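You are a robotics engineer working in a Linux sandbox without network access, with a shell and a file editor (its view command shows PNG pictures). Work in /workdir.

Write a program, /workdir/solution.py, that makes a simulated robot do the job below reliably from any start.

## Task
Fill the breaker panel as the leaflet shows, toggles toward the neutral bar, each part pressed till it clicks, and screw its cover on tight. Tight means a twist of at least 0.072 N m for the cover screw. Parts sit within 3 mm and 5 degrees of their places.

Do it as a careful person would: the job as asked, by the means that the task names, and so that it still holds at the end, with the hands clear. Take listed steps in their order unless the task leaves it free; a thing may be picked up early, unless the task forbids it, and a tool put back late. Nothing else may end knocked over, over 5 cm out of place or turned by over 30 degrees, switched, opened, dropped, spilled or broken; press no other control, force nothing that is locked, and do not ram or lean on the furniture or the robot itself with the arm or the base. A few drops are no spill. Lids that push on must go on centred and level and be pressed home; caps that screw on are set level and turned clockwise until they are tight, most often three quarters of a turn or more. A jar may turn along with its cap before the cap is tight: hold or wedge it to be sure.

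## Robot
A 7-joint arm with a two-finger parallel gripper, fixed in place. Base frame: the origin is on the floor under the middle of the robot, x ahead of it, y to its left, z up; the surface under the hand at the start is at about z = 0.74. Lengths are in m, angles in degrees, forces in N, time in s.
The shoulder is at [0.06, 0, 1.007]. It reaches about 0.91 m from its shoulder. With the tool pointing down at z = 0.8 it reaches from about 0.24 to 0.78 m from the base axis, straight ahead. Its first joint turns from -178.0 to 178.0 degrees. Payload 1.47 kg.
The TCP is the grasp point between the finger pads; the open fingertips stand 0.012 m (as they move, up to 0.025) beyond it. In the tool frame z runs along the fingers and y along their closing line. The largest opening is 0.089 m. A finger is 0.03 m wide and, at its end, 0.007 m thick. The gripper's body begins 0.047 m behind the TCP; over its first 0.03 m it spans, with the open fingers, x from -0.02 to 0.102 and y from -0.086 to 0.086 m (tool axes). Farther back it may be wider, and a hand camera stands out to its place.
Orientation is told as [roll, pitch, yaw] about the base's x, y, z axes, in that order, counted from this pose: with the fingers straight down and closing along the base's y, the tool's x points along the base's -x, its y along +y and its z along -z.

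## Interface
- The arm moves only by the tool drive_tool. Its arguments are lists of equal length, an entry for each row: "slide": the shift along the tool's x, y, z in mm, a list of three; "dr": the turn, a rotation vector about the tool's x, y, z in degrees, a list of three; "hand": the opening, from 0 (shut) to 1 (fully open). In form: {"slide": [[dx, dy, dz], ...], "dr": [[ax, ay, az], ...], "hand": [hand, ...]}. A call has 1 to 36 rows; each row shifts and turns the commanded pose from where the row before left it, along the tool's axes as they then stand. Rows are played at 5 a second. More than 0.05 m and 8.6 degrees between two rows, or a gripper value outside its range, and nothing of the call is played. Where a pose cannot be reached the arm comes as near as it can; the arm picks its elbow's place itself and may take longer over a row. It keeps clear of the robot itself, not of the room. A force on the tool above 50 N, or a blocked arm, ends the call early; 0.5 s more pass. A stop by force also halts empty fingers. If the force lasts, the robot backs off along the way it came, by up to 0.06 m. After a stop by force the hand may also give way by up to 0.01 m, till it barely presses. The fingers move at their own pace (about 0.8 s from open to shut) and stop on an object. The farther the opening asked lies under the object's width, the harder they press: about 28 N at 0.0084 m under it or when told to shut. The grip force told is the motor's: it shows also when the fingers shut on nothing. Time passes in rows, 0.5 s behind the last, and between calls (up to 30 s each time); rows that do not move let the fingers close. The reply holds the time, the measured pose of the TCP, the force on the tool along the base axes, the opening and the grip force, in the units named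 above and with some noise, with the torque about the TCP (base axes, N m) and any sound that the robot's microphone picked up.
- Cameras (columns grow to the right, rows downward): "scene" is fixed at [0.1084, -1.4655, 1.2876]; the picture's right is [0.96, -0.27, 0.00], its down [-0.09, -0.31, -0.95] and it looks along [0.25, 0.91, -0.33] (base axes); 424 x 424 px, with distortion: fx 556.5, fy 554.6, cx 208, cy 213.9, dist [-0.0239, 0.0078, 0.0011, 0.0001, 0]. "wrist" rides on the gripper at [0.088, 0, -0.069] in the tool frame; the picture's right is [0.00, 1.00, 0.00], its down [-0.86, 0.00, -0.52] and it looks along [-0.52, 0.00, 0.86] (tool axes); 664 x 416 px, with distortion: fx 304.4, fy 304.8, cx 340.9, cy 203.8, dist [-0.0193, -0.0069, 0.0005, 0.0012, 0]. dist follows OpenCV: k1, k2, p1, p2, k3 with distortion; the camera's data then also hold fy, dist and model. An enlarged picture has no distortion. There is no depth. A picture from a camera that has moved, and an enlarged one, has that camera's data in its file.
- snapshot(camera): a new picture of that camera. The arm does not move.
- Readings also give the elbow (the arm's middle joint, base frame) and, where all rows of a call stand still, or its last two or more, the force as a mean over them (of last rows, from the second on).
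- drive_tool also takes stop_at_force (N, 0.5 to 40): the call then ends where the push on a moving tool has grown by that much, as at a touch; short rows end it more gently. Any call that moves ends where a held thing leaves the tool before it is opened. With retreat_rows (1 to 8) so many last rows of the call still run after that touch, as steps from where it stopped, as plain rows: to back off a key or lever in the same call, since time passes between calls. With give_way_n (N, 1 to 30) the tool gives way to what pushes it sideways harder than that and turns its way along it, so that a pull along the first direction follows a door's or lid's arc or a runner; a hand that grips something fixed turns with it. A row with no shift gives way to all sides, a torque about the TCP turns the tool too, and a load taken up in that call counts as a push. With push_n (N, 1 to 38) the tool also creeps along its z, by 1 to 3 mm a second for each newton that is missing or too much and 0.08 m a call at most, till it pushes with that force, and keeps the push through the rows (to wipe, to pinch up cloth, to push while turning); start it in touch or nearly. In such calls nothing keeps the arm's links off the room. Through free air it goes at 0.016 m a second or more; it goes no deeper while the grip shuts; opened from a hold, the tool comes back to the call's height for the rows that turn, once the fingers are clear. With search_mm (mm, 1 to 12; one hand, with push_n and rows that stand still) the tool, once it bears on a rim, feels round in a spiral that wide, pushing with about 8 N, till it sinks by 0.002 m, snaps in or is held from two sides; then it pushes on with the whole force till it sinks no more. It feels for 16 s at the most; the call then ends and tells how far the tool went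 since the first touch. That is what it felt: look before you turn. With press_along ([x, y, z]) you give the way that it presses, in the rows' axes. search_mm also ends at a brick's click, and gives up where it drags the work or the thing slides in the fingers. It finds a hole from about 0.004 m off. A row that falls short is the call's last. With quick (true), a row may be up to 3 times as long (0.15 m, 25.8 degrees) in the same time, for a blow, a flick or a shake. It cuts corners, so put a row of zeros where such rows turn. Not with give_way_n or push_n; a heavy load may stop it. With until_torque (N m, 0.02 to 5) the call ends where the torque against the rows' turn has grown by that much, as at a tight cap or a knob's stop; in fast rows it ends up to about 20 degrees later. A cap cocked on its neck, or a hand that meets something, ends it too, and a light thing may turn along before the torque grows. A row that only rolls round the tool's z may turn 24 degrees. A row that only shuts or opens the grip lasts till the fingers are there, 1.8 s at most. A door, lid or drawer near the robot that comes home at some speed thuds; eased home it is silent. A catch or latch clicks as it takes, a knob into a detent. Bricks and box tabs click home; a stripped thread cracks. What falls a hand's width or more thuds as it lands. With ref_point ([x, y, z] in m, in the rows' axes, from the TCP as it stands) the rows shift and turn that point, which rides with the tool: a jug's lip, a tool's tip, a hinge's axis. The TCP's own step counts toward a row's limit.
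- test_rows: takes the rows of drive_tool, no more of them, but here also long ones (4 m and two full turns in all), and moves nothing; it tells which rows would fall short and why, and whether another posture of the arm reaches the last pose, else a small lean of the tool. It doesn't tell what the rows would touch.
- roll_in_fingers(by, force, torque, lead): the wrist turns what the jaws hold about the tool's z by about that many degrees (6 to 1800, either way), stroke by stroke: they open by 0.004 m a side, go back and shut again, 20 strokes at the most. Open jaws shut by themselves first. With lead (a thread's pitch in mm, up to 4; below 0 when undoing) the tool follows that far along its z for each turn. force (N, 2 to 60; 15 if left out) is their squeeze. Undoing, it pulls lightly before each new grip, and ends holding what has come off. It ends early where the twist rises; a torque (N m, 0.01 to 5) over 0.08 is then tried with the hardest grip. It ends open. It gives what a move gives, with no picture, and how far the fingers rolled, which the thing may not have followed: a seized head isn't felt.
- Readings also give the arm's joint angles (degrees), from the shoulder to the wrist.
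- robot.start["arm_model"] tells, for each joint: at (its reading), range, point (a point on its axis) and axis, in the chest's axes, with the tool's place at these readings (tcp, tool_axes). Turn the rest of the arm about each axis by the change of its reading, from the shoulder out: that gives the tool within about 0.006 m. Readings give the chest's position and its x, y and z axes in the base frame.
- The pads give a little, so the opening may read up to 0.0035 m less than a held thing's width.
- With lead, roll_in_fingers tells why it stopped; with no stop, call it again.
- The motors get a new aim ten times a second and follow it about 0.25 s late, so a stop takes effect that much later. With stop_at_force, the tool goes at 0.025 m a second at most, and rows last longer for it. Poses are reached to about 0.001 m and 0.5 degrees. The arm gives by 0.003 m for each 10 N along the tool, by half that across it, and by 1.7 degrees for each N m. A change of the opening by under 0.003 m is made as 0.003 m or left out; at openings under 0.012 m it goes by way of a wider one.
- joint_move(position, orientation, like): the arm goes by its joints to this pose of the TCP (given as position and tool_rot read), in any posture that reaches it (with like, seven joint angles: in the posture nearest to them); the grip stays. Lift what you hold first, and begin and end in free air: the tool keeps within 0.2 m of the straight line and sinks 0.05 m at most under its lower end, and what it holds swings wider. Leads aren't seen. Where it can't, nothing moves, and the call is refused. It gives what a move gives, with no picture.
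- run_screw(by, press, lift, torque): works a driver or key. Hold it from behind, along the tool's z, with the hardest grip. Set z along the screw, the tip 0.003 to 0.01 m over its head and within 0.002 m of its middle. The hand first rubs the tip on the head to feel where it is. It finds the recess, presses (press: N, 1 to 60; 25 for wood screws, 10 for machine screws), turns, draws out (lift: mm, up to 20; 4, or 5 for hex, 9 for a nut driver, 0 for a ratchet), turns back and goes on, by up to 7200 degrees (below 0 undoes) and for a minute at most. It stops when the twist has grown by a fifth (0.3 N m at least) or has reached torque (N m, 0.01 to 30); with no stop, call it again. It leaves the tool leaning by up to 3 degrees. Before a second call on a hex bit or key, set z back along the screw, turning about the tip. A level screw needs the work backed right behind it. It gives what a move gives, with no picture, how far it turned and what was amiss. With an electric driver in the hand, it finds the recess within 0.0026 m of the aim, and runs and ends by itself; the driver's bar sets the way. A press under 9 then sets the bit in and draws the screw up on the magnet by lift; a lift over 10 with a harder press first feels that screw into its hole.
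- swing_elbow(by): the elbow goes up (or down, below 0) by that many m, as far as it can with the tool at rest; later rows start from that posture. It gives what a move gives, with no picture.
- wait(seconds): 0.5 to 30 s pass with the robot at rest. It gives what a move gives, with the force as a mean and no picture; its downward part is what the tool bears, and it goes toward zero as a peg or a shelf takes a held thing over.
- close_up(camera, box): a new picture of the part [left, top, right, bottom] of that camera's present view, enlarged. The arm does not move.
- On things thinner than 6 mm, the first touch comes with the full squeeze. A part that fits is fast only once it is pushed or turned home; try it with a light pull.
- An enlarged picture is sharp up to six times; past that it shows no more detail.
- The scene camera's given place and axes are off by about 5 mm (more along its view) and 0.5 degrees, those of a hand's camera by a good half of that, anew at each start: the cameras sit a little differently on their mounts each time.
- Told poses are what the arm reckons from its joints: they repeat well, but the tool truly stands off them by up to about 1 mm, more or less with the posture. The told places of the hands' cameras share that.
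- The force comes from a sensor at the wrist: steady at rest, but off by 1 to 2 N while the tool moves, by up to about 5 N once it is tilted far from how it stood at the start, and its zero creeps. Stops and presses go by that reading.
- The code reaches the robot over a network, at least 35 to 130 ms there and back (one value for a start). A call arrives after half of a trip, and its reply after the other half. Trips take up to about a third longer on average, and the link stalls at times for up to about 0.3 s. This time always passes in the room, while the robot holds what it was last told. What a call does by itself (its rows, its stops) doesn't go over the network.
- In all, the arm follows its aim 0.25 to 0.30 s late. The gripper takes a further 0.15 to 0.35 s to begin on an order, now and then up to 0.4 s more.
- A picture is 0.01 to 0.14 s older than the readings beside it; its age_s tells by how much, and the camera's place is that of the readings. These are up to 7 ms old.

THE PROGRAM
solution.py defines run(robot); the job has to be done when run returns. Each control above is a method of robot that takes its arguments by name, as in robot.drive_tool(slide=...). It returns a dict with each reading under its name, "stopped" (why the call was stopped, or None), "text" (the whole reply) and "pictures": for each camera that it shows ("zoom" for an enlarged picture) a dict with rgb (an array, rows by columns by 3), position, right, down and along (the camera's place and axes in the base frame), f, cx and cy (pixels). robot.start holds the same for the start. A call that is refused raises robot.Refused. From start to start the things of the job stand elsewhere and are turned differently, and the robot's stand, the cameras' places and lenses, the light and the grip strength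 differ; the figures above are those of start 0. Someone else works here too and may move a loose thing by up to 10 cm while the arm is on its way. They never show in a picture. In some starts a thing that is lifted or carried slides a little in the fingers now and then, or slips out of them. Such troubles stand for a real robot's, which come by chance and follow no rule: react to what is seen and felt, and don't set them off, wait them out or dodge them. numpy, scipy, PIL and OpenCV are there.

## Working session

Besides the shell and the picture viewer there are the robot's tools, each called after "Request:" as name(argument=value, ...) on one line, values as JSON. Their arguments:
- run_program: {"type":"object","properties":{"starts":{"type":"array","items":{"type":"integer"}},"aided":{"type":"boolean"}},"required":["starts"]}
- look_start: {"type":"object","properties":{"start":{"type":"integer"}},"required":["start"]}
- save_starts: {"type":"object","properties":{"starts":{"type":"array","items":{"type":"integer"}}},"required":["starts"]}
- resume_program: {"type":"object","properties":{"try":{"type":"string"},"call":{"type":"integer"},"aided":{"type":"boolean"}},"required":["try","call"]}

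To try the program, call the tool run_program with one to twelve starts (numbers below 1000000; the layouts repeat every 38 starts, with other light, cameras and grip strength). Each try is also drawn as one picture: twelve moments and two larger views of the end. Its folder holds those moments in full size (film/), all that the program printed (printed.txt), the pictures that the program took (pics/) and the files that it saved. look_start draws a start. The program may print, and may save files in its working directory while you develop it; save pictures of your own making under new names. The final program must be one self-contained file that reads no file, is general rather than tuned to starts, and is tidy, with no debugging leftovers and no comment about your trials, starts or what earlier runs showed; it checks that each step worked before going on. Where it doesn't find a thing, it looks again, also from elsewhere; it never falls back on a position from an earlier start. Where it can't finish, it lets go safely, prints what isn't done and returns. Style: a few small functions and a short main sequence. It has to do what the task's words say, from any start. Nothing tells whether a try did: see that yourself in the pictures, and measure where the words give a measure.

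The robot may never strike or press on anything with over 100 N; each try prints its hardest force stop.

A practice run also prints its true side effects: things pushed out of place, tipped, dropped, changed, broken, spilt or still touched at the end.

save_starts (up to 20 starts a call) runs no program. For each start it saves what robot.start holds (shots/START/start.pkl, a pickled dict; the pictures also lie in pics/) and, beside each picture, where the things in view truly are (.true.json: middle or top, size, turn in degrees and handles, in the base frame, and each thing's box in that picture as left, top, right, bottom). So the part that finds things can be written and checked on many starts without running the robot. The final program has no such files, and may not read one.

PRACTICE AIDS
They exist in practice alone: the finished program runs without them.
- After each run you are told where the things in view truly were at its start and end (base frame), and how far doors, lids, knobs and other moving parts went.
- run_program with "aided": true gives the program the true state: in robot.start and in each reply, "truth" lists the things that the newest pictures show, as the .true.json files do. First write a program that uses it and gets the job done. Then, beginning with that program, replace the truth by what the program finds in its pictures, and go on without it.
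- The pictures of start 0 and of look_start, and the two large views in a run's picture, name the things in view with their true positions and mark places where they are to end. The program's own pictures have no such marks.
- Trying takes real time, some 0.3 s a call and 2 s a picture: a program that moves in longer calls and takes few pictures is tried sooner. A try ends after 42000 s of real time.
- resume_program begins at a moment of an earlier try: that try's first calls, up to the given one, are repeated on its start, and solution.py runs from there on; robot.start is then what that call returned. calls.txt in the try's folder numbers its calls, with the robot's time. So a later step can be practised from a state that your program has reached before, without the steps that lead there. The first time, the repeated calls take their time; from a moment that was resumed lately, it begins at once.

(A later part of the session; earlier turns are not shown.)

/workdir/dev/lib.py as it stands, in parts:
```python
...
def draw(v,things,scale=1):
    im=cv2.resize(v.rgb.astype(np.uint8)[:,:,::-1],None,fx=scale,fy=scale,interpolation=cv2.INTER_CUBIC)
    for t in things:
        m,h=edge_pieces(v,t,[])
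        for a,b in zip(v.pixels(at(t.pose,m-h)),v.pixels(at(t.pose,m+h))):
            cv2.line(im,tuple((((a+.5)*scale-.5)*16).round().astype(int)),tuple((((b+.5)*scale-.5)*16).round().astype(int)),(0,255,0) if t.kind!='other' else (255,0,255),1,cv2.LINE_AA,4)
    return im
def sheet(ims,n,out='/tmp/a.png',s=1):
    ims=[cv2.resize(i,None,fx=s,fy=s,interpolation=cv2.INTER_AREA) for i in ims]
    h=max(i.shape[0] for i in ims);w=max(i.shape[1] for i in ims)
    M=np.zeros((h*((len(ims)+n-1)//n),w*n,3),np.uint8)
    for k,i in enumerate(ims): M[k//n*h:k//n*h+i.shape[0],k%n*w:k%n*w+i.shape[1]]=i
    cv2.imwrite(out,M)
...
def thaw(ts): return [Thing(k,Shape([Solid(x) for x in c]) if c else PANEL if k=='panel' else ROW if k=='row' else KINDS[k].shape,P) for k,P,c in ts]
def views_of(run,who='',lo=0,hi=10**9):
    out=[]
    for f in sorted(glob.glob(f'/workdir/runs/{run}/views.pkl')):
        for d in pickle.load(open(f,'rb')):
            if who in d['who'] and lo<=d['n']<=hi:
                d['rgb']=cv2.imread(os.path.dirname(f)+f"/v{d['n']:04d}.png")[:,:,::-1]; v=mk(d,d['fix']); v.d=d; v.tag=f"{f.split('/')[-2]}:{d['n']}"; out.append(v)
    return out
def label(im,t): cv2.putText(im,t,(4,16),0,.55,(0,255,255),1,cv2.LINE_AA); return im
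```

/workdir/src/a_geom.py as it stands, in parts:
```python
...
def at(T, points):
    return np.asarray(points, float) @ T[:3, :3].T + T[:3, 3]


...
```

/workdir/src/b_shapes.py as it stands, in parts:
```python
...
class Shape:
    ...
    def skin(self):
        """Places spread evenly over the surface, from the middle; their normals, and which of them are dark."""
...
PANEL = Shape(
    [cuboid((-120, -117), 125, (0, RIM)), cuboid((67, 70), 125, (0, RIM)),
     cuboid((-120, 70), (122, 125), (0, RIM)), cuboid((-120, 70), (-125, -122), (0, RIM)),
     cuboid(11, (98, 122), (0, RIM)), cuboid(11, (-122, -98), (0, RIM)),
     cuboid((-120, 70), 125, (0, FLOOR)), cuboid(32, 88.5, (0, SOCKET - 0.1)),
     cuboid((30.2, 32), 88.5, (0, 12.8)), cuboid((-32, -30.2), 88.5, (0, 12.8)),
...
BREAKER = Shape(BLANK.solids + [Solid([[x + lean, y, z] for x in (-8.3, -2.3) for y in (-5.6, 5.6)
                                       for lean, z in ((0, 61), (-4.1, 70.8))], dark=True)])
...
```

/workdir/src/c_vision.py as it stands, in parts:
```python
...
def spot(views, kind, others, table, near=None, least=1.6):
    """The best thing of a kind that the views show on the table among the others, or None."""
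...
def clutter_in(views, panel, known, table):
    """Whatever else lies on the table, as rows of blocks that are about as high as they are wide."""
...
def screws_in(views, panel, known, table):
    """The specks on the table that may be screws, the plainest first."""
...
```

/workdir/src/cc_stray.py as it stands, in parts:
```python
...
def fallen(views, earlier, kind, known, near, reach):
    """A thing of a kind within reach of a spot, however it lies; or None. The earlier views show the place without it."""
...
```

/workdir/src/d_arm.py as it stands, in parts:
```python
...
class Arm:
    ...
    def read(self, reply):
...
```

View /workdir/runs/046_start54/film.png

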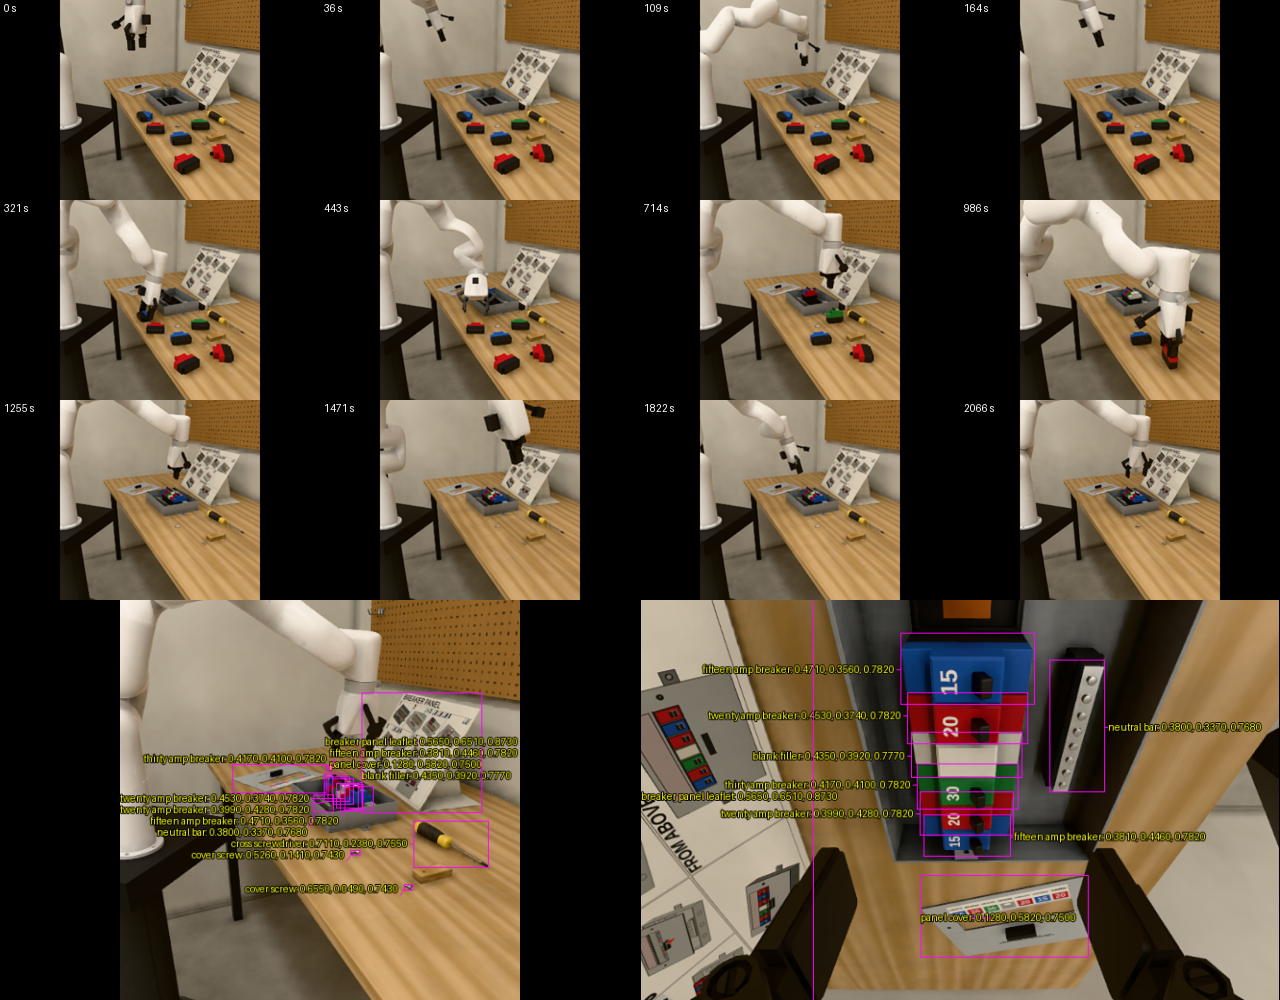

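```bash
cd /workdir; cat src/b_shapes.py; tail -5 runs/046_start84/log.txt | cut -c1-200
```

```text
# ---------------------------------------------------------------- shapes

def pieces(lines, length):
    """Cuts lines into pieces; gives their middles, half lengths as vectors and line numbers."""
    way = lines[:, 1] - lines[:, 0]
    count = np.ceil(np.linalg.norm(way, axis=1) / length).astype(int)
    line = np.repeat(np.arange(len(lines)), count)
    part = (np.concatenate([np.arange(n) for n in count]) + 0.5) / count[line]
    return lines[line, 0] + way[line] * part[:, None], way[line] / count[line, None] / 2, line


class Solid:
    """A convex body with its face planes and its edges."""

    def __init__(self, corners, dark=False):
        self.corners, self.dark = np.array(corners, float), dark
        hull = ConvexHull(self.corners)
        self.planes = np.unique(hull.equations.round(5), axis=0)
        self.faces, self.outward = self.corners[hull.simplices], hull.equations[:, :3]
        ends, normals = [], []
        for i, neighbours in enumerate(hull.neighbors):
            for k, j in enumerate(neighbours):
                if j > i and hull.equations[i, :3] @ hull.equations[j, :3] < 0.9999:
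                    ends.append(self.corners[np.delete(hull.simplices[i], k)])
                    normals.append(hull.equations[[i, j], :3])
        self.ends, self.normals = np.array(ends), np.array(normals)
        self.points = np.vstack([self.corners, pieces(self.ends, 6 if np.ptp(self.corners, axis=0).max() > 31 else 2.5)[0]])


class Shape:
    """Solids, and the lines to look for if these are not the solids' own edges."""

    def __init__(self, solids, lines=None):
        self.solids, self.lines = solids, None if lines is None else np.array(lines, float)
        self.corners = np.vstack([s.corners for s in solids])
        self.middle = (self.corners.min(0) + self.corners.max(0)) / 2
        self.radius = np.linalg.norm(self.corners - self.middle, axis=1).max()
        self.planes = np.vstack([s.planes for s in solids])
        self.firsts = np.cumsum([0] + [len(s.planes) for s in solids[:-1]])
        self.ends = np.vstack([s.ends for s in solids])
        self.normals = np.vstack([s.normals for s in solids])
        self.points = np.vstack([s.points for s in solids])

    def distance(self, points):
        """How far each point lies outside, at least."""
        heights = points @ self.planes[:, :3].T + self.planes[:, 3]
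        return np.maximum.reduceat(heights, self.firsts, axis=1).min(1)

    def screen(self, points, eye):
        """At what share of its way to the eye each point gets past this shape; 0 if that is not in the way."""
        height = points @ self.planes[:, :3].T + self.planes[:, 3] + 0.25
        rise = (eye - points) @ self.planes[:, :3].T + 1e-9
        enter = np.maximum.reduceat(np.where(rise < 0, -height / rise, 0), self.firsts, axis=1)
        leave = np.minimum.reduceat(np.where(rise > 0, -height / rise, 1), self.firsts, axis=1)
        return np.where(np.maximum(enter, 0) < np.minimum(leave, 1), leave, 0).max(1)

    def skin(self):
        """Places spread evenly over the surface, from the middle; their normals, and which of them are dark."""
        rng = np.random.default_rng(0)
        faces = np.vstack([s.faces for s in self.solids])
        normals = np.vstack([s.outward for s in self.solids])
        dark = np.concatenate([[s.dark] * len(s.faces) for s in self.solids])
        areas = np.linalg.norm(np.cross(faces[:, 1] - faces[:, 0], faces[:, 2] - faces[:, 0]), axis=1).cumsum()
        face = np.searchsorted(areas, np.linspace(0, areas[-1], 400))
        places = np.einsum("pc,pck->pk", rng.dirichlet([1, 1, 1], len(face)), faces[face])
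        bare = self.distance(places + normals[face]) > 0.2
        return places[bare] - self.middle, normals[face][bare], dark[face][bare].astype(int)

    def outline(self, eye):
        """The lines that show from the eye: creases and contours."""
        if self.lines is not None:
            return self.lines
        facing = np.einsum("efk,ek->ef", self.normals, eye - self.ends[:, 0]) > 0
        crease = (self.normals[:, 0] * self.normals[:, 1]).sum(1) < 0.9
        return self.ends[(facing[:, 0] != facing[:, 1]) | (facing[:, 0] & crease)]


def cuboid(x, y, z, dark=False):
    """Each extent is a pair of limits, or one number for as much to either side."""
    return Solid(list(itertools.product(*[(-e, e) if np.isscalar(e) else e for e in (x, y, z)])), dark)


def ring(radius, z, x=0.0, y=0.0, n=16):
    angles = np.arange(n) * 2 * np.pi / n
    return np.c_[x + radius * np.cos(angles), y + radius * np.sin(angles), np.full(n, z)]


def lathe(*profile, n=16):
    return Solid(np.vstack([ring(radius, z, n=n) for radius, z in profile]))


def loop(corners):
    return list(zip(corners, np.roll(corners, 1, axis=0)))


def rectangle(x, y, z):
    return np.array([[x[0], y[0], z], [x[1], y[0], z], [x[1], y[1], z], [x[0], y[1], z]], float)


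# The panel's frame lies on the table under the middle socket: x away from the neutral bar, y along the row.
LEAFLET_ORDER = ("blue", "red", "green", "white", "red", "blue", "red")
SLOTS = 25.4 * np.arange(3, -4, -1)
FLOOR, SOCKET, RIM, LID, POST, TROUGH = 4.7, 6.5, 52.0, 55.0, 109.0, -78.0
CONTACTS = [rectangle((-15, 15), (y - 6, y + 6), SOCKET) for y in SLOTS]
PANEL = Shape(
    [cuboid((-120, -117), 125, (0, RIM)), cuboid((67, 70), 125, (0, RIM)),
     cuboid((-120, 70), (122, 125), (0, RIM)), cuboid((-120, 70), (-125, -122), (0, RIM)),
     cuboid(11, (98, 122), (0, RIM)), cuboid(11, (-122, -98), (0, RIM)),
     cuboid((-120, 70), 125, (0, FLOOR)), cuboid(32, 88.5, (0, SOCKET - 0.1)),
     cuboid((30.2, 32), 88.5, (0, 12.8)), cuboid((-32, -30.2), 88.5, (0, 12.8)),
     *[cuboid(32, np.clip((y - 2, y + 2), -88.5, 88.5), (0, 12.8)) for y in 25.4 * np.arange(-3.5, 4)],
     cuboid((TROUGH - 9.5, TROUGH + 9.5), 53, (0, 25.4)),
     cuboid((-36, -14), (125, 146), (0, 12)), cuboid((-36, -14), (-146, -125), (0, 12))],
    [line for corners in CONTACTS + [rectangle((-11, 11), (y - 11, y + 11), RIM) for y in (POST, -POST)]
     for line in loop(corners)])

# The cover's frame is the panel's when it is on, lifted to the rim.
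LABELS = [rectangle((27.5, 44), (y - 10.7, y + 10.7), 3.1) for y in SLOTS]
HANDLE = -37.0
COVER = Shape(
    [cuboid((-120, -20), 125, (0, 3)), cuboid((20, 70), 125, (0, 3)),
     cuboid(20, (89.7, 125), (0, 3)), cuboid(20, (-125, -89.7), (0, 3)),
     cuboid((HANDLE - 6, HANDLE + 6), 24, (3, 21), dark=True)],
    [line for corners in LABELS + [rectangle((-119.7, 70), (-124.8, 124.8), 3),
                                   rectangle((-20, 20), (-89.7, 89.7), 3)]
     for line in loop(corners)])

# A breaker stands on its frame's origin as in the panel, its toggle toward -x.
BLANK = Shape([cuboid(29.5, 9.3, (0, 6.3), dark=True), cuboid(35.6, 11.9, (6.3, 30), dark=True),
               cuboid(35.6, 11.9, (30, 44.9)),
               Solid(np.vstack([rectangle((-x, x), (-y, y), z)
                                for x, y, z in ((19, 12.25, 44.9), (19, 12.25, 59.5), (17.5, 10.75, 61))]))])
BREAKER = Shape(BLANK.solids + [Solid([[x + lean, y, z] for x in (-8.3, -2.3) for y in (-5.6, 5.6)
                                       for lean, z in ((0, 61), (-4.1, 70.8))], dark=True)])
ROW = Shape([Solid(at(shift(0, y, SOCKET), solid.corners)) for colour, y in zip(LEAFLET_ORDER, SLOTS)
             for solid in (BLANK if colour == "white" else BREAKER).solids[1:]])
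BAR = Shape([cuboid(6, 50, 8)] + [Solid(np.vstack([ring(2.7, z, y=y, n=8) for z in (8, 11)]))
                                  for y in 12.0 * np.arange(-3.5, 4)])
# A screw's frame lies in the middle of its head, the shank along -z.
SCREW = Shape([lathe((4.5, -2), (4.5, 0.8), (3.5, 2)), lathe((1.6, -16), (2.4, -15.2), (2.4, -2))])
LEAFLET = Shape([Solid([[x, y, z] for y in (-210, 210) for x, z in ((0, 0), (153, 265), (158, 265), (193, 0))])],
                loop(np.array([[0, -210, 1], [0, 210, 1], [153, 210, 265], [153, -210, 265]])))

Kind = collections.namedtuple("Kind", "shape colour rests")
UPRIGHT, ON_SIDE, LYING, ON_HEAD = [np.eye(4)], [turn(x=90), turn(x=-90)], turn(y=80), turn(y=180)
KINDS = {"leaflet": Kind(LEAFLET, "white", UPRIGHT), "cover": Kind(COVER, "white", UPRIGHT),
         **{colour: Kind(BREAKER, colour, UPRIGHT + ON_SIDE) for colour in ("red", "blue", "green")},
         "white": Kind(BLANK, "white", UPRIGHT + ON_SIDE),
         "bar": Kind(BAR, "white", [turn(y=roll) for roll in (0, 90, -90, 180)]),
         "screw": Kind(SCREW, "white", [LYING])}
WRIST = Shape([lathe((30, -55), (55, -25), (55, 25), (30, 55), n=6)])


@functools.lru_cache(maxsize=None)
def hand_shape(opening):
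    """The gripper with its camera and the last link, in the tool frame."""
    half, tip = opening / 2, tip_reach(opening)
    solids = [Solid([[x * s, y, z] for s in (1, -1) for y in (53, -53) for x, z in ((24, -43), (38, -150))]),
              cuboid((-58, -30), 20, (-122, -78)), lathe((45, -150), (45, -295), n=8),
              Solid([[x, y, z] for y in (14, -14) for x, z in ((74, -78), (95, -58), (108, -85), (35, -128))])]
    for s in (1, -1):
        knuckle = (half, tip - 53), (half + 32, tip - 53)
        links = (*knuckle, (half + 13, tip - 39)), (*knuckle, (56 + 0.74 * half, -33 - 0.66 * half), (50, -92))
        solids += [cuboid(15, sorted((s * half, s * (half + 7))), (tip - 10, tip)),
                   cuboid(15, sorted((s * half, s * (half + 13))), (tip - 50, tip - 10)),
                   *[Solid([[x, s * y, z] for x in (8, -8) for y, z in link]) for link in links]]
    return Shape(solids)


class Thing:
    """A shape at a pose; it is stray if it does not lie flat on the table."""

    def __init__(self, kind, shape, pose, stray=False):
        self.kind, self.shape, self.pose, self.stray = kind, shape, pose, stray

    @property
    def middle(self):
        return at(self.pose, self.shape.middle)

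    @property
    def lowest(self):
        return at(self.pose, self.shape.corners)[:, 2].min()

    def moved(self, by):
        return Thing(self.kind, self.shape, by @ self.pose)

    def nudged(self, six, axes=np.eye(4)):
        """The thing shifted along the axes and turned about them at its middle."""
        pivot = shift(*self.middle - axes[:3, 3]) @ axes
        return self.moved(pivot @ motion(six) @ inv(pivot))

    def turned(self, angle):
        return self.nudged((0, 0, 0, 0, 0, angle))


def resting(kind, rest, place):
    """A thing that lies turned by rest, its middle over the place."""
    shape = KINDS[kind].shape
    lowest = np.r_[at(rest, shape.middle)[:2], at(rest, shape.corners)[:, 2].min()]
    return Thing(kind, shape, shift(*place - lowest) @ rest)


def hand_at(pose, opening):
    return Thing("hand", hand_shape(round(opening)), pose)


def clearance(mover, obstacles, enough=30.0, table=True):
    """The least gap between a thing and the table or the obstacles, if it is less than enough."""
    points = at(mover.pose, mover.shape.points)
    least = min(enough, points[:, 2].min() - TABLE) if table else enough
    for other in obstacles:
        near = np.linalg.norm(points - other.middle, axis=1) < other.shape.radius + enough
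        if near.any():
            least = min(least, other.shape.distance(at(inv(other.pose), points[near])).min(),
                        mover.shape.distance(at(inv(mover.pose) @ other.pose, other.shape.corners)).min())
    return least
  351 784.2 joint0  [475.9, 79.7, 916.6] [-0.1, 18.1, 179.6] F[-1.7, 0.1, -0.4] M[0.0, -0.29, 0.03] w88.8 J[10, -16, 2, 148, -7, 30, 18] 
  353 786.1 joint0  [475.8, -140.9, 916.3] [0.0, 17.9, 179.8] F[-2.1, -0.1, -0.6] M[0.01, -0.34, 0.03] w88.8 J[-18, -12, -2, 144, 11, 31, -29] 
  355 788.5 joint0  [427.7, -69.4, 882.3] [-0.2, 40.1, -160.2] F[-3.5, 1.3, -0.5] M[-0.14, -0.46, -0.2] w88.8 J[12, -26, -25, 165, 67, 12, -97] 
  357 793.9 joint0  [535.5, 77.9, 978.4] [0.1, 30.0, 90.0] F[-1.3, -2.4, -0.8] M[0.26, -0.18, 0.13] w88.8 J[24, 10, -2, 106, -28, 79, 121] 
  359 795.8 joint0  [535.7, -41.2, 908.5] [0.0, -9.9, 89.8] F[-0.4, -0.2, 0.3] M[0.03, -0.08, 0.01] w88.8 J[-6, 6, -3, 120, 12, 56, 74] 
```

```bash
cd /workdir; cat > dev/t_mem.py <<'E'
import resource
def mem(t): print(t, resource.getrusage(resource.RUSAGE_SELF).ru_maxrss//1024,'MB',round(time.process_time(),1),flush=True)
import time
exec(open('/workdir/dev/lib.py').read())
mem('import')
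before=views_of('046_start54','clear_box'); mem('before'); print(before[0].rgb.shape)
vs=views_of('046_start54','',222,247); mem('views')
views,close=vs[:6],vs[6:]
known=thaw(views[0].d['things']); table=thaw(views[0].d['table'])[0]; panel=known[1]
known=thaw(close[0].d['things'])
print(spot(views,'red',known,table)); mem('spot')
print(fallen(close,before,'red',known,at(panel.pose,PANEL.middle),150)); mem('fallen')
list(clutter_in(views,panel,known,table)); mem('clutter')
screws_in(views,panel,known,table); mem('screws')
print(len(BREAKER.skin[0]))
E
python3 dev/t_mem.py
```

```text
import 102 MB 0.8
before 170 MB 1.0
(415, 664, 3)
views 297 MB 1.2
None
spot 349 MB 1.4
None
fallen 543 MB 32.5
clutter 543 MB 32.9
screws 543 MB 33.1
248
```

```bash
cd /workdir; grep -E "survey|STEP|TROUBLE|screw_near|screws_on|swept|next_move" runs/046_start42/log.txt | cut -c1-170 | head -50; cat runs/046_start42/printed.txt | uniq -c | tail; cat dev/t_near.py
```

```text
[0 0] STEP begin
[44 80.9] survey [('cover', 448, 369), ('blue', 412, -287), ('red', 610, -168), ('green', 293, -152), ('white', 507, -543), ('red', 295, -436), ('blue', 629, -524), ('bar
[44 80.9] STEP clear_box
[57 131.0] screws_on [[36.0, -108.0, 9.0]]
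[64 142.9] screw_near [36.02, -107.38, 10.9] 0.21 0.7300000190734863
[71 187.6] swept cpu 2.79
[71 187.6] next_move TROUBLE the screw part could not be gripped where it lay
[97 239.3] survey [('cover', 448, 369), ('blue', 629, -524), ('red', 610, -168), ('green', 294, -152), ('white', 507, -542), ('red', 295, -435), ('blue', 412, -287), ('ba
[110 287.6] screws_on [[42.0, -116.0, 9.0]]
[116 299.4] screw_near [41.6, -116.0, 11.62] 0.24 0.7300000190734863
[123 341.6] swept cpu 2.8
[123 341.6] next_move TROUBLE the screw part could not be gripped where it lay
[138 362.9] survey [('cover', 448, 369), ('blue', 412, -288), ('red', 610, -168), ('green', 293, -152), ('white', 507, -543), ('red', 295, -435), ('blue', 629, -523), ('r
[151 397.6] screws_on [[50.0, -113.0, 9.0]]
[158 411.1] screw_near None
[158 411.1] STEP fit_bar
[160 421.2] next_move bar [587.0, 108.0, 746.0] w 16 play 12.0 flaw 8.0 slant 30.0 -> 60.0 [490.0, 160.0, 790.0] cpu 1.28
[173 453.0] next_move bar [490.0, 160.0, 790.0] w 12 play 12.0 flaw 15.0 slant 45.0 -> 45.0 [490.0, 160.0, 750.0] cpu 0.12
[186 488.5] next_move bar [490.0, 160.0, 750.0] w 12 play 12.0 flaw 0.0 slant 0.0 cpu 0.01
[205 525.6] STEP fit_breaker blue 76.2
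[207 527.5] next_move blue [412.0, -288.0, 752.0] w 72 play 12.0 flaw 3.5 slant 30.0 -> 60.0 [410.0, -320.0, 775.0] cpu 3.86
[219 558.5] next_move blue [410.0, -320.0, 775.0] w 38 play 12.0 flaw 0.0 slant 0.0 cpu 0.01
[237 593.5] STEP fit_breaker red 50.8
[239 595.5] next_move red [290.0, -27.0, 752.0] w 72 play 12.0 flaw 0.0 slant 0.0 -> 0.0 [470.0, 160.0, 752.0] cpu 0.41
[251 630.1] next_move red [470.0, 160.0, 752.0] w 72 play 12.0 flaw 3.5 slant 30.0 -> 60.0 [470.0, 160.0, 775.0] cpu 0.17
[263 657.4] next_move red [470.0, 160.0, 775.0] w 38 play 12.0 flaw 0.0 slant 0.0 cpu 0.01
[283 700.9] STEP fit_breaker green 25.4
[285 702.6] next_move green [294.0, -152.0, 752.0] w 72 play 12.0 flaw 0.0 slant 0.0 -> 0.0 [410.0, -320.0, 752.0] cpu 0.72
[297 733.3] next_move green [410.0, -320.0, 752.0] w 72 play 12.0 flaw 3.5 slant 45.0 -> 45.0 [410.0, -320.0, 775.0] cpu 0.12
[309 759.4] next_move green [410.0, -320.0, 775.0] w 38 play 12.0 flaw 0.0 slant 0.0 cpu 0.01
[327 792.7] STEP fit_breaker white 0.0
[329 795.2] next_move white [507.0, -542.0, 752.0] w 72 play 12.0 flaw 0.0 slant 0.0 -> 0.0 [410.0, -320.0, 752.0] cpu 3.59
[341 829.0] next_move white [410.0, -320.0, 752.0] w 72 play 12.0 flaw 3.5 slant 45.0 -> 45.0 [410.0, -320.0, 770.0] cpu 0.13
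[353 854.9] next_move white [410.0, -320.0, 770.0] w 38 play 12.0 flaw 0.0 slant 0.0 cpu 0.01
[383 897.8] STEP fit_breaker red -25.4
[385 900.1] next_move red [296.0, -435.0, 752.0] w 72 play 12.0 flaw 3.5 slant 45.0 -> 45.0 [370.0, -340.0, 775.0] cpu 0.14
[397 928.0] next_move red [370.0, -340.0, 775.0] w 38 play 12.0 flaw 0.0 slant 0.0 cpu 0.01
[417 961.3] STEP fit_breaker blue -50.8
[419 963.9] next_move blue [630.0, -523.0, 752.0] w 72 play 12.0 flaw 3.5 slant 45.0 -> 45.0 [390.0, -320.0, 775.0] cpu 0.13
[431 993.1] next_move blue [390.0, -320.0, 775.0] w 38 play 12.0 flaw 0.0 slant 0.0 cpu 0.01
[450 1026.2] STEP fit_breaker red -76.2
[452 1027.7] next_move red [610.0, -168.0, 752.0] w 72 play 6 flaw 42.5 slant 15.0 -> 75.0 [390.0, -320.0, 775.0] cpu 0.28
[466 1073.4] next_move red [390.0, -320.0, 775.0] w 38 play 12.0 flaw 0.0 slant 0.0 cpu 0.03
[485 1109.5] STEP fit_cover
[487 1112.1] next_move cover [448.0, 369.0, 750.0] w 12 play 12.0 flaw 0.0 slant 0.0 cpu 0.02
[502 1152.0] STEP set_screw 109.0
[519 1174.8] screw_near [-213.48, -187.16, 5.0] 0.17 0.7900000214576721
[519 1174.8] next_move screw [271.0, -261.0, 743.0] w 9 play 12.0 flaw 0.0 slant 0.0 cpu 0.02
[538 1211.0] STEP set_screw -109.0
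[551 1230.4] locate TROUBLE no screw part is in sight
      2 Trouble: the screw part could not be gripped where it lay.
     14 Trouble: no screw part is in sight.
      1 Not done: setting the right screw; tightening the left screw; tightening the right screw
exec(open('/workdir/dev/lib.py').read())
import re
# replays all screw inspections of runs
for run in sys.argv[1:]:
    V=[v for v in views_of(run,'inspect')]; L=open(f'runs/{run}/log.txt').read()
    for m in re.finditer(r'\[(\d+) [\d.]+\] screw_near (.*)',L):
        n=int(m[1]); k=[i for i,v in enumerate(V) if v.d['n']==n]
        if not k: continue
        k=k[0]; three='look_round' in V[k].d['who']; vs=V[k-1-three:k+1]; T=thaw(vs[0].d['things']); panel=T[1]
        A=np.zeros((3,3)); B=np.zeros(3)
        for v in vs:
            h,w=v.rgb.shape[:2]; d=v.pose[:3,:3]@np.r_[(np.array([w,h])/2-v.centre)/v.f,1] if hasattr(v,'pose') else None; d=unit(d); M=np.eye(3)-np.outer(d,d); A+=M; B+=M@v.eye
        p=np.linalg.solve(A,B); q=at(inv(panel.pose),p); stray=-120<q[0]<70 and abs(q[1])<125
        z=panel.pose[2,3]+(LID if q[2]>35 else FLOOR+.5) if stray else TABLE
        g=resting('screw',LYING,np.r_[p[:2],z]); g.stray=stray; known=[t for t in T if t.kind not in('screw','clutter')]; t0=time.process_time()
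        r=screw_near(vs,g,panel,known)
        print(run[4:],n,len(vs),'old',m[2][:44].ljust(44),'new',*((at(inv(panel.pose),r.pose[:3,3]).round(1),round(r.pose[2,2],2),round(edge_quality(vs,r,known),2)) if r else [None]),round(time.process_time()-t0,1),flush=True)
```

```bash
cd /workdir; cat > dev/x.py <<'E'
exec(open('/workdir/dev/lib.py').read())
vs=views_of('046_start42','inspect',58,158)
sheet([label(draw(v,[]),v.tag) for v in vs],3,s=0.8)
E
python3 dev/x.py; sed -n '/^\[64 /,/^  73 /p;/^\[116 /,/^  125 /p' runs/046_start42/log.txt | dev/F 200; grep calibrate runs/046_start42/log.txt
```

```text
[64 142.9] screw_near [36.02, -107.38, 10.9] 0.21 0.7300000190734863
  65 173.5 drive2  [523.5, -161.1, 842.2] [-0.2, -4.0, 82.9] F[-0.31, -0.21, -0.27] w50.0 
  66 176.5 joint0  [534.8, -200.5, 844.2] [-0.1, -0.1, -165.0] F[-0.5, -0.3, -0.2] w50.0 
  67 179.9 drive14 {'saf': 4} [534.9, -200.9, 775.3] [-0.1, -0.1, -165.1] F[-0.1, 0.1, -0.3] w50.0 
  68 182.8 drive10 {'saf': 3} [535.2, -201.4, 766.7] [-0.1, -0.1, -165.1] F[0.4, -0.9, 0.5] w50.0 ['stopped in row 10
  69 184.6 drive6 {'saf': 15} [534.8, -215.8, 766.5] [-0.5, -0.1, -165.0] F[-0.8, 5.2, 1.2] w50.8 
  70 185.4 drive1  [535.0, -215.8, 774.3] [-0.3, 0.0, -165.0] F[0.0, 3.8, -0.4] w50.8 
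  71 187.6 drive8  [534.7, -219.2, 850.1] [0.0, -0.1, -165.1] F[-0.7, -0.3, -0.4] w50.0 
[71 187.6] swept cpu 2.79
[71 187.6] next_move TROUBLE the screw part could not be gripped where it lay
  72 189.2 drive2  [534.7, -219.4, 850.1] [-0.1, -0.1, -165.1] F[-0.79, -0.32, -0.45] w0.0 
  73 192.2 joint0  [303.5, 319.4, 1076.1] [0.1, 18.1, -180.0] F[0.2, -1.0, -0.5] w0.0 
[116 299.4] screw_near [41.6, -116.0, 11.62] 0.24 0.7300000190734863
  117 327.3 drive2  [529.9, -169.0, 842.3] [0.0, -3.9, 82.3] F[-0.18, -0.72, -0.71] w49.7 
  118 330.4 joint0  [525.6, -206.4, 844.4] [-0.2, 0.0, -164.9] F[-0.5, -0.3, -0.5] w49.7 
  119 333.8 drive14 {'saf': 4} [525.6, -206.6, 775.5] [-0.2, 0.0, -165.0] F[-0.6, -0.6, -0.2] w49.7 
  120 336.6 drive10 {'saf': 3} [526.3, -206.9, 766.8] [-0.3, 0.0, -165.0] F[-0.7, -0.4, 0.3] w50.0 ['stopped in row 10
  121 338.6 drive7 {'saf': 15} [538.6, -216.8, 766.5] [-0.4, 0.0, -164.9] F[-0.8, 3.6, 0.3] w50.4 
  122 339.4 drive1  [538.8, -216.7, 774.1] [-0.5, 0.0, -164.9] F[-1.1, 3.5, -0.1] w50.4 
  123 341.6 drive8  [538.3, -219.3, 849.9] [-0.2, 0.1, -165.0] F[-0.3, -0.5, -0.2] w49.7 
[123 341.6] swept cpu 2.8
[123 341.6] next_move TROUBLE the screw part could not be gripped where it lay
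  124 343.3 drive2  [538.3, -219.3, 849.8] [-0.2, 0.1, -165.0] F[-0.37, -0.51, -0.15] w61.6 
  125 345.5 drive8  [538.2, -219.1, 925.3] [-0.2, 0.1, -165.0] F[-0.2, -0.4, -0.4] w61.6 
[16 27.1] calibrate 0.15 [484.4, -79.7, 739.6, 0.0, 0.0, -0.0]
```

View /tmp/a.png

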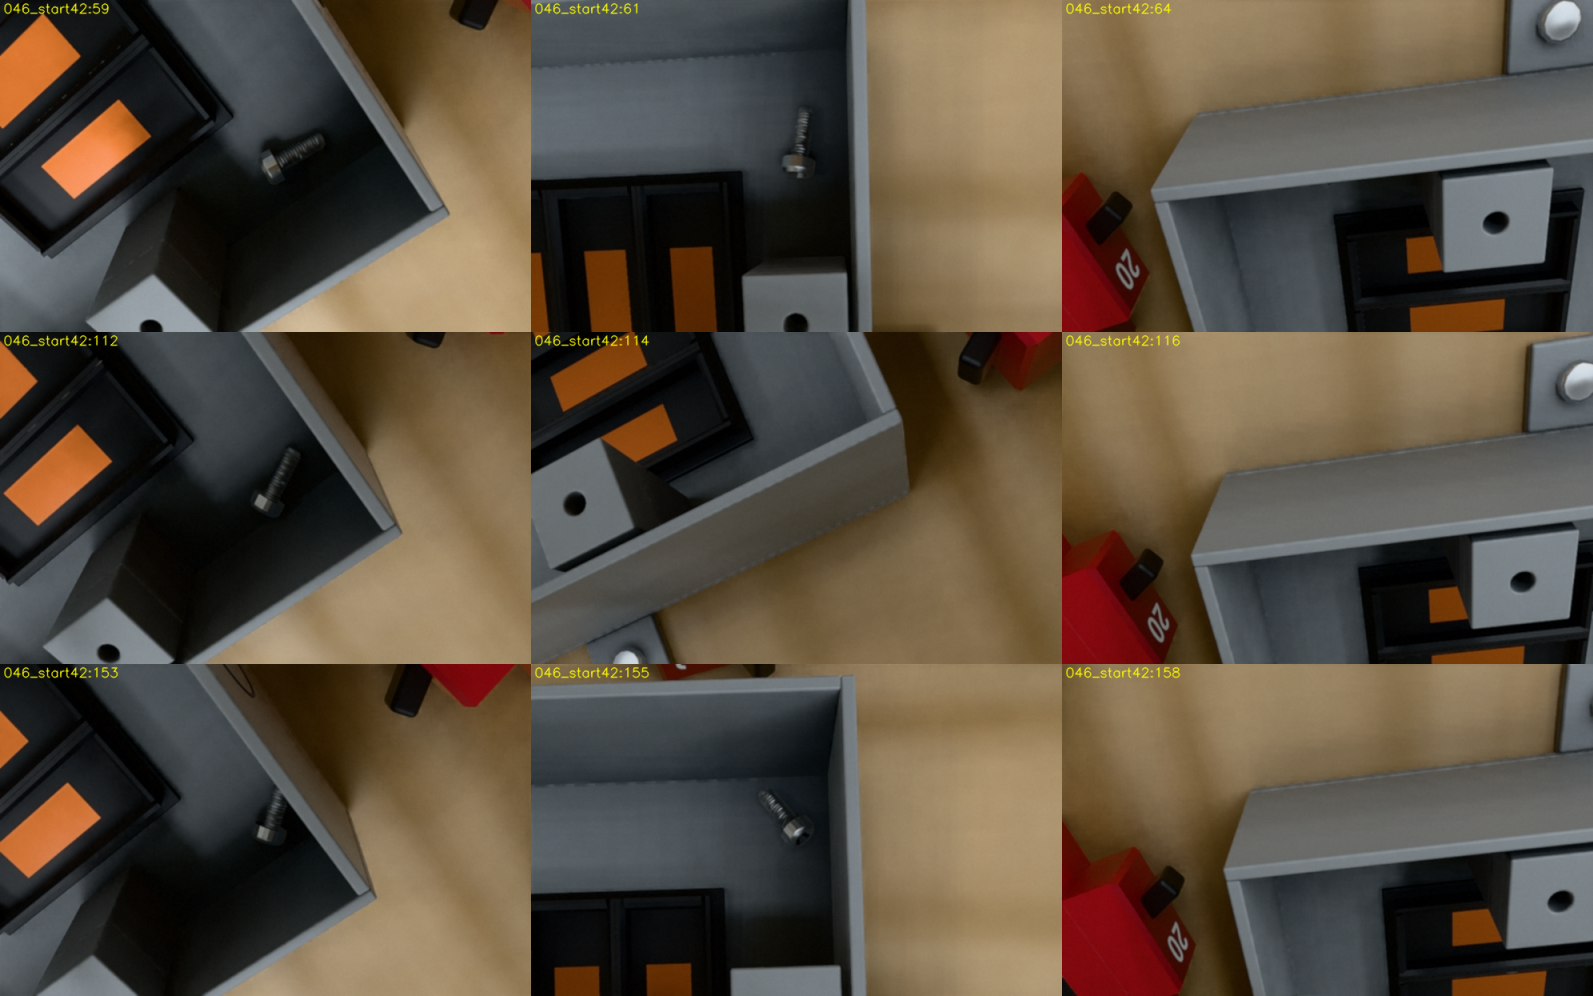

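```bash
cd /workdir; for r in runs/043_* runs/046_*; do echo $r $(sed -n '/STEP clear_box/,/STEP fit_bar/p' $r/log.txt | grep -E "screws_on|screw_near|swept|next_move screw|TROUBLE" | sed -E 's/^\[[0-9]+ [0-9.]+\] //; s/(0\.[0-9]{2})[0-9]+/\1/; s/cpu.*//; s/TROUBLE.*/TR/' | tr '\n' '|' | cut -c1-600); done; cat dev/m8.py
```

```text
runs/043_start42
runs/043_start46
runs/043_start50
runs/043_start52
runs/043_start80
runs/043_start88
runs/046_start38 screws_on []|
runs/046_start39 screws_on []|
runs/046_start41 screws_on []|
runs/046_start42 screws_on [[36.0, -108.0, 9.0]]|screw_near [36.02, -107.38, 10.9] 0.21 0.73|swept |next_move TR|screws_on [[42.0, -116.0, 9.0]]|screw_near [41.6, -116.0, 11.62] 0.24 0.73|swept |next_move TR|screws_on [[50.0, -113.0, 9.0]]|screw_near None|
runs/046_start43 screws_on []|
runs/046_start49 screws_on []|
runs/046_start51 screws_on []|
runs/046_start52 screws_on [[17.0, -51.0, 9.0]]|screw_near [19.13, -49.1, 13.54] 0.24 0.87|swept |next_move TR|screws_on [[-9.0, -52.0, 9.0]]|screw_near [-6.54, -49.81, 12.53] 0.23 0.92|next_move screw [472.0, -184.0, 750.0] w 9 play 11 flaw 23.81 slant 32.0 -> 32.0 [530.0, 60.0, 744.0] |screws_on []|
runs/046_start54 screws_on []|
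runs/046_start55 screws_on []|
runs/046_start84 screws_on [[-48.0, -3.0, 9.0]]|screw_near [-48.48, -0.89, 10.23] 0.12 0.87|next_move screw [494.0, -33.0, 749.0] w 9 play 7 flaw 2.71 slant 0.0 -> 0.0 [450.0, 220.0, 744.0] |screws_on []|
runs/046_start88 screws_on [[-99.0, -44.0, 9.0]]|screw_near [-97.11, -42.01, 10.28] 0.21 0.92|swept |next_move TR|screws_on [[-99.0, -71.0, 9.0]]|screw_near [-96.9, -69.3, 10.15] 0.2 0.88|swept |next_move TR|screws_on [[-88.0, -83.0, 9.0]]|screw_near [-85.09, -82.18, 12.42] 0.36 0.81|next_move screw [502.0, 338.0, 750.0] w 9 play 5 flaw 1.14 slant 0.0 -> 0.0 [230.0, 440.0, 745.0] |screws_on []|
def drop_screw(b,rng):
    arm=b.arm; fetch(b,'screw')
    spot_=at(b.panel.pose,[*rng.uniform([-100,-105],[50,105]),75])
    pose=frame(spot_,arm.aim[:3,1],-UP)
    arm.move(arm.raised(arm.aim,110),15); b.hover(pose,lifted); arm.move(pose@shift(z=25),8,stop_at_force=4)
    arm.load=None; arm.grip(20); arm.move(lifted(arm.aim)); log('DROP',at(inv(b.panel.pose),spot_))
def run(robot):
    global R; R=robot=Rec(robot)
    b=Bench(robot); begin(b); seed=int(abs(robot.start['position'][1]*1e4+b.panel.pose[0,3]*100)); rng=np.random.default_rng(seed)
    for k in range(4):
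        if not persist(b,clear_box): break
        if k<3 and not persist(b,drop_screw,rng): break
    withdraw(b)
ATTEMPTS=8
```

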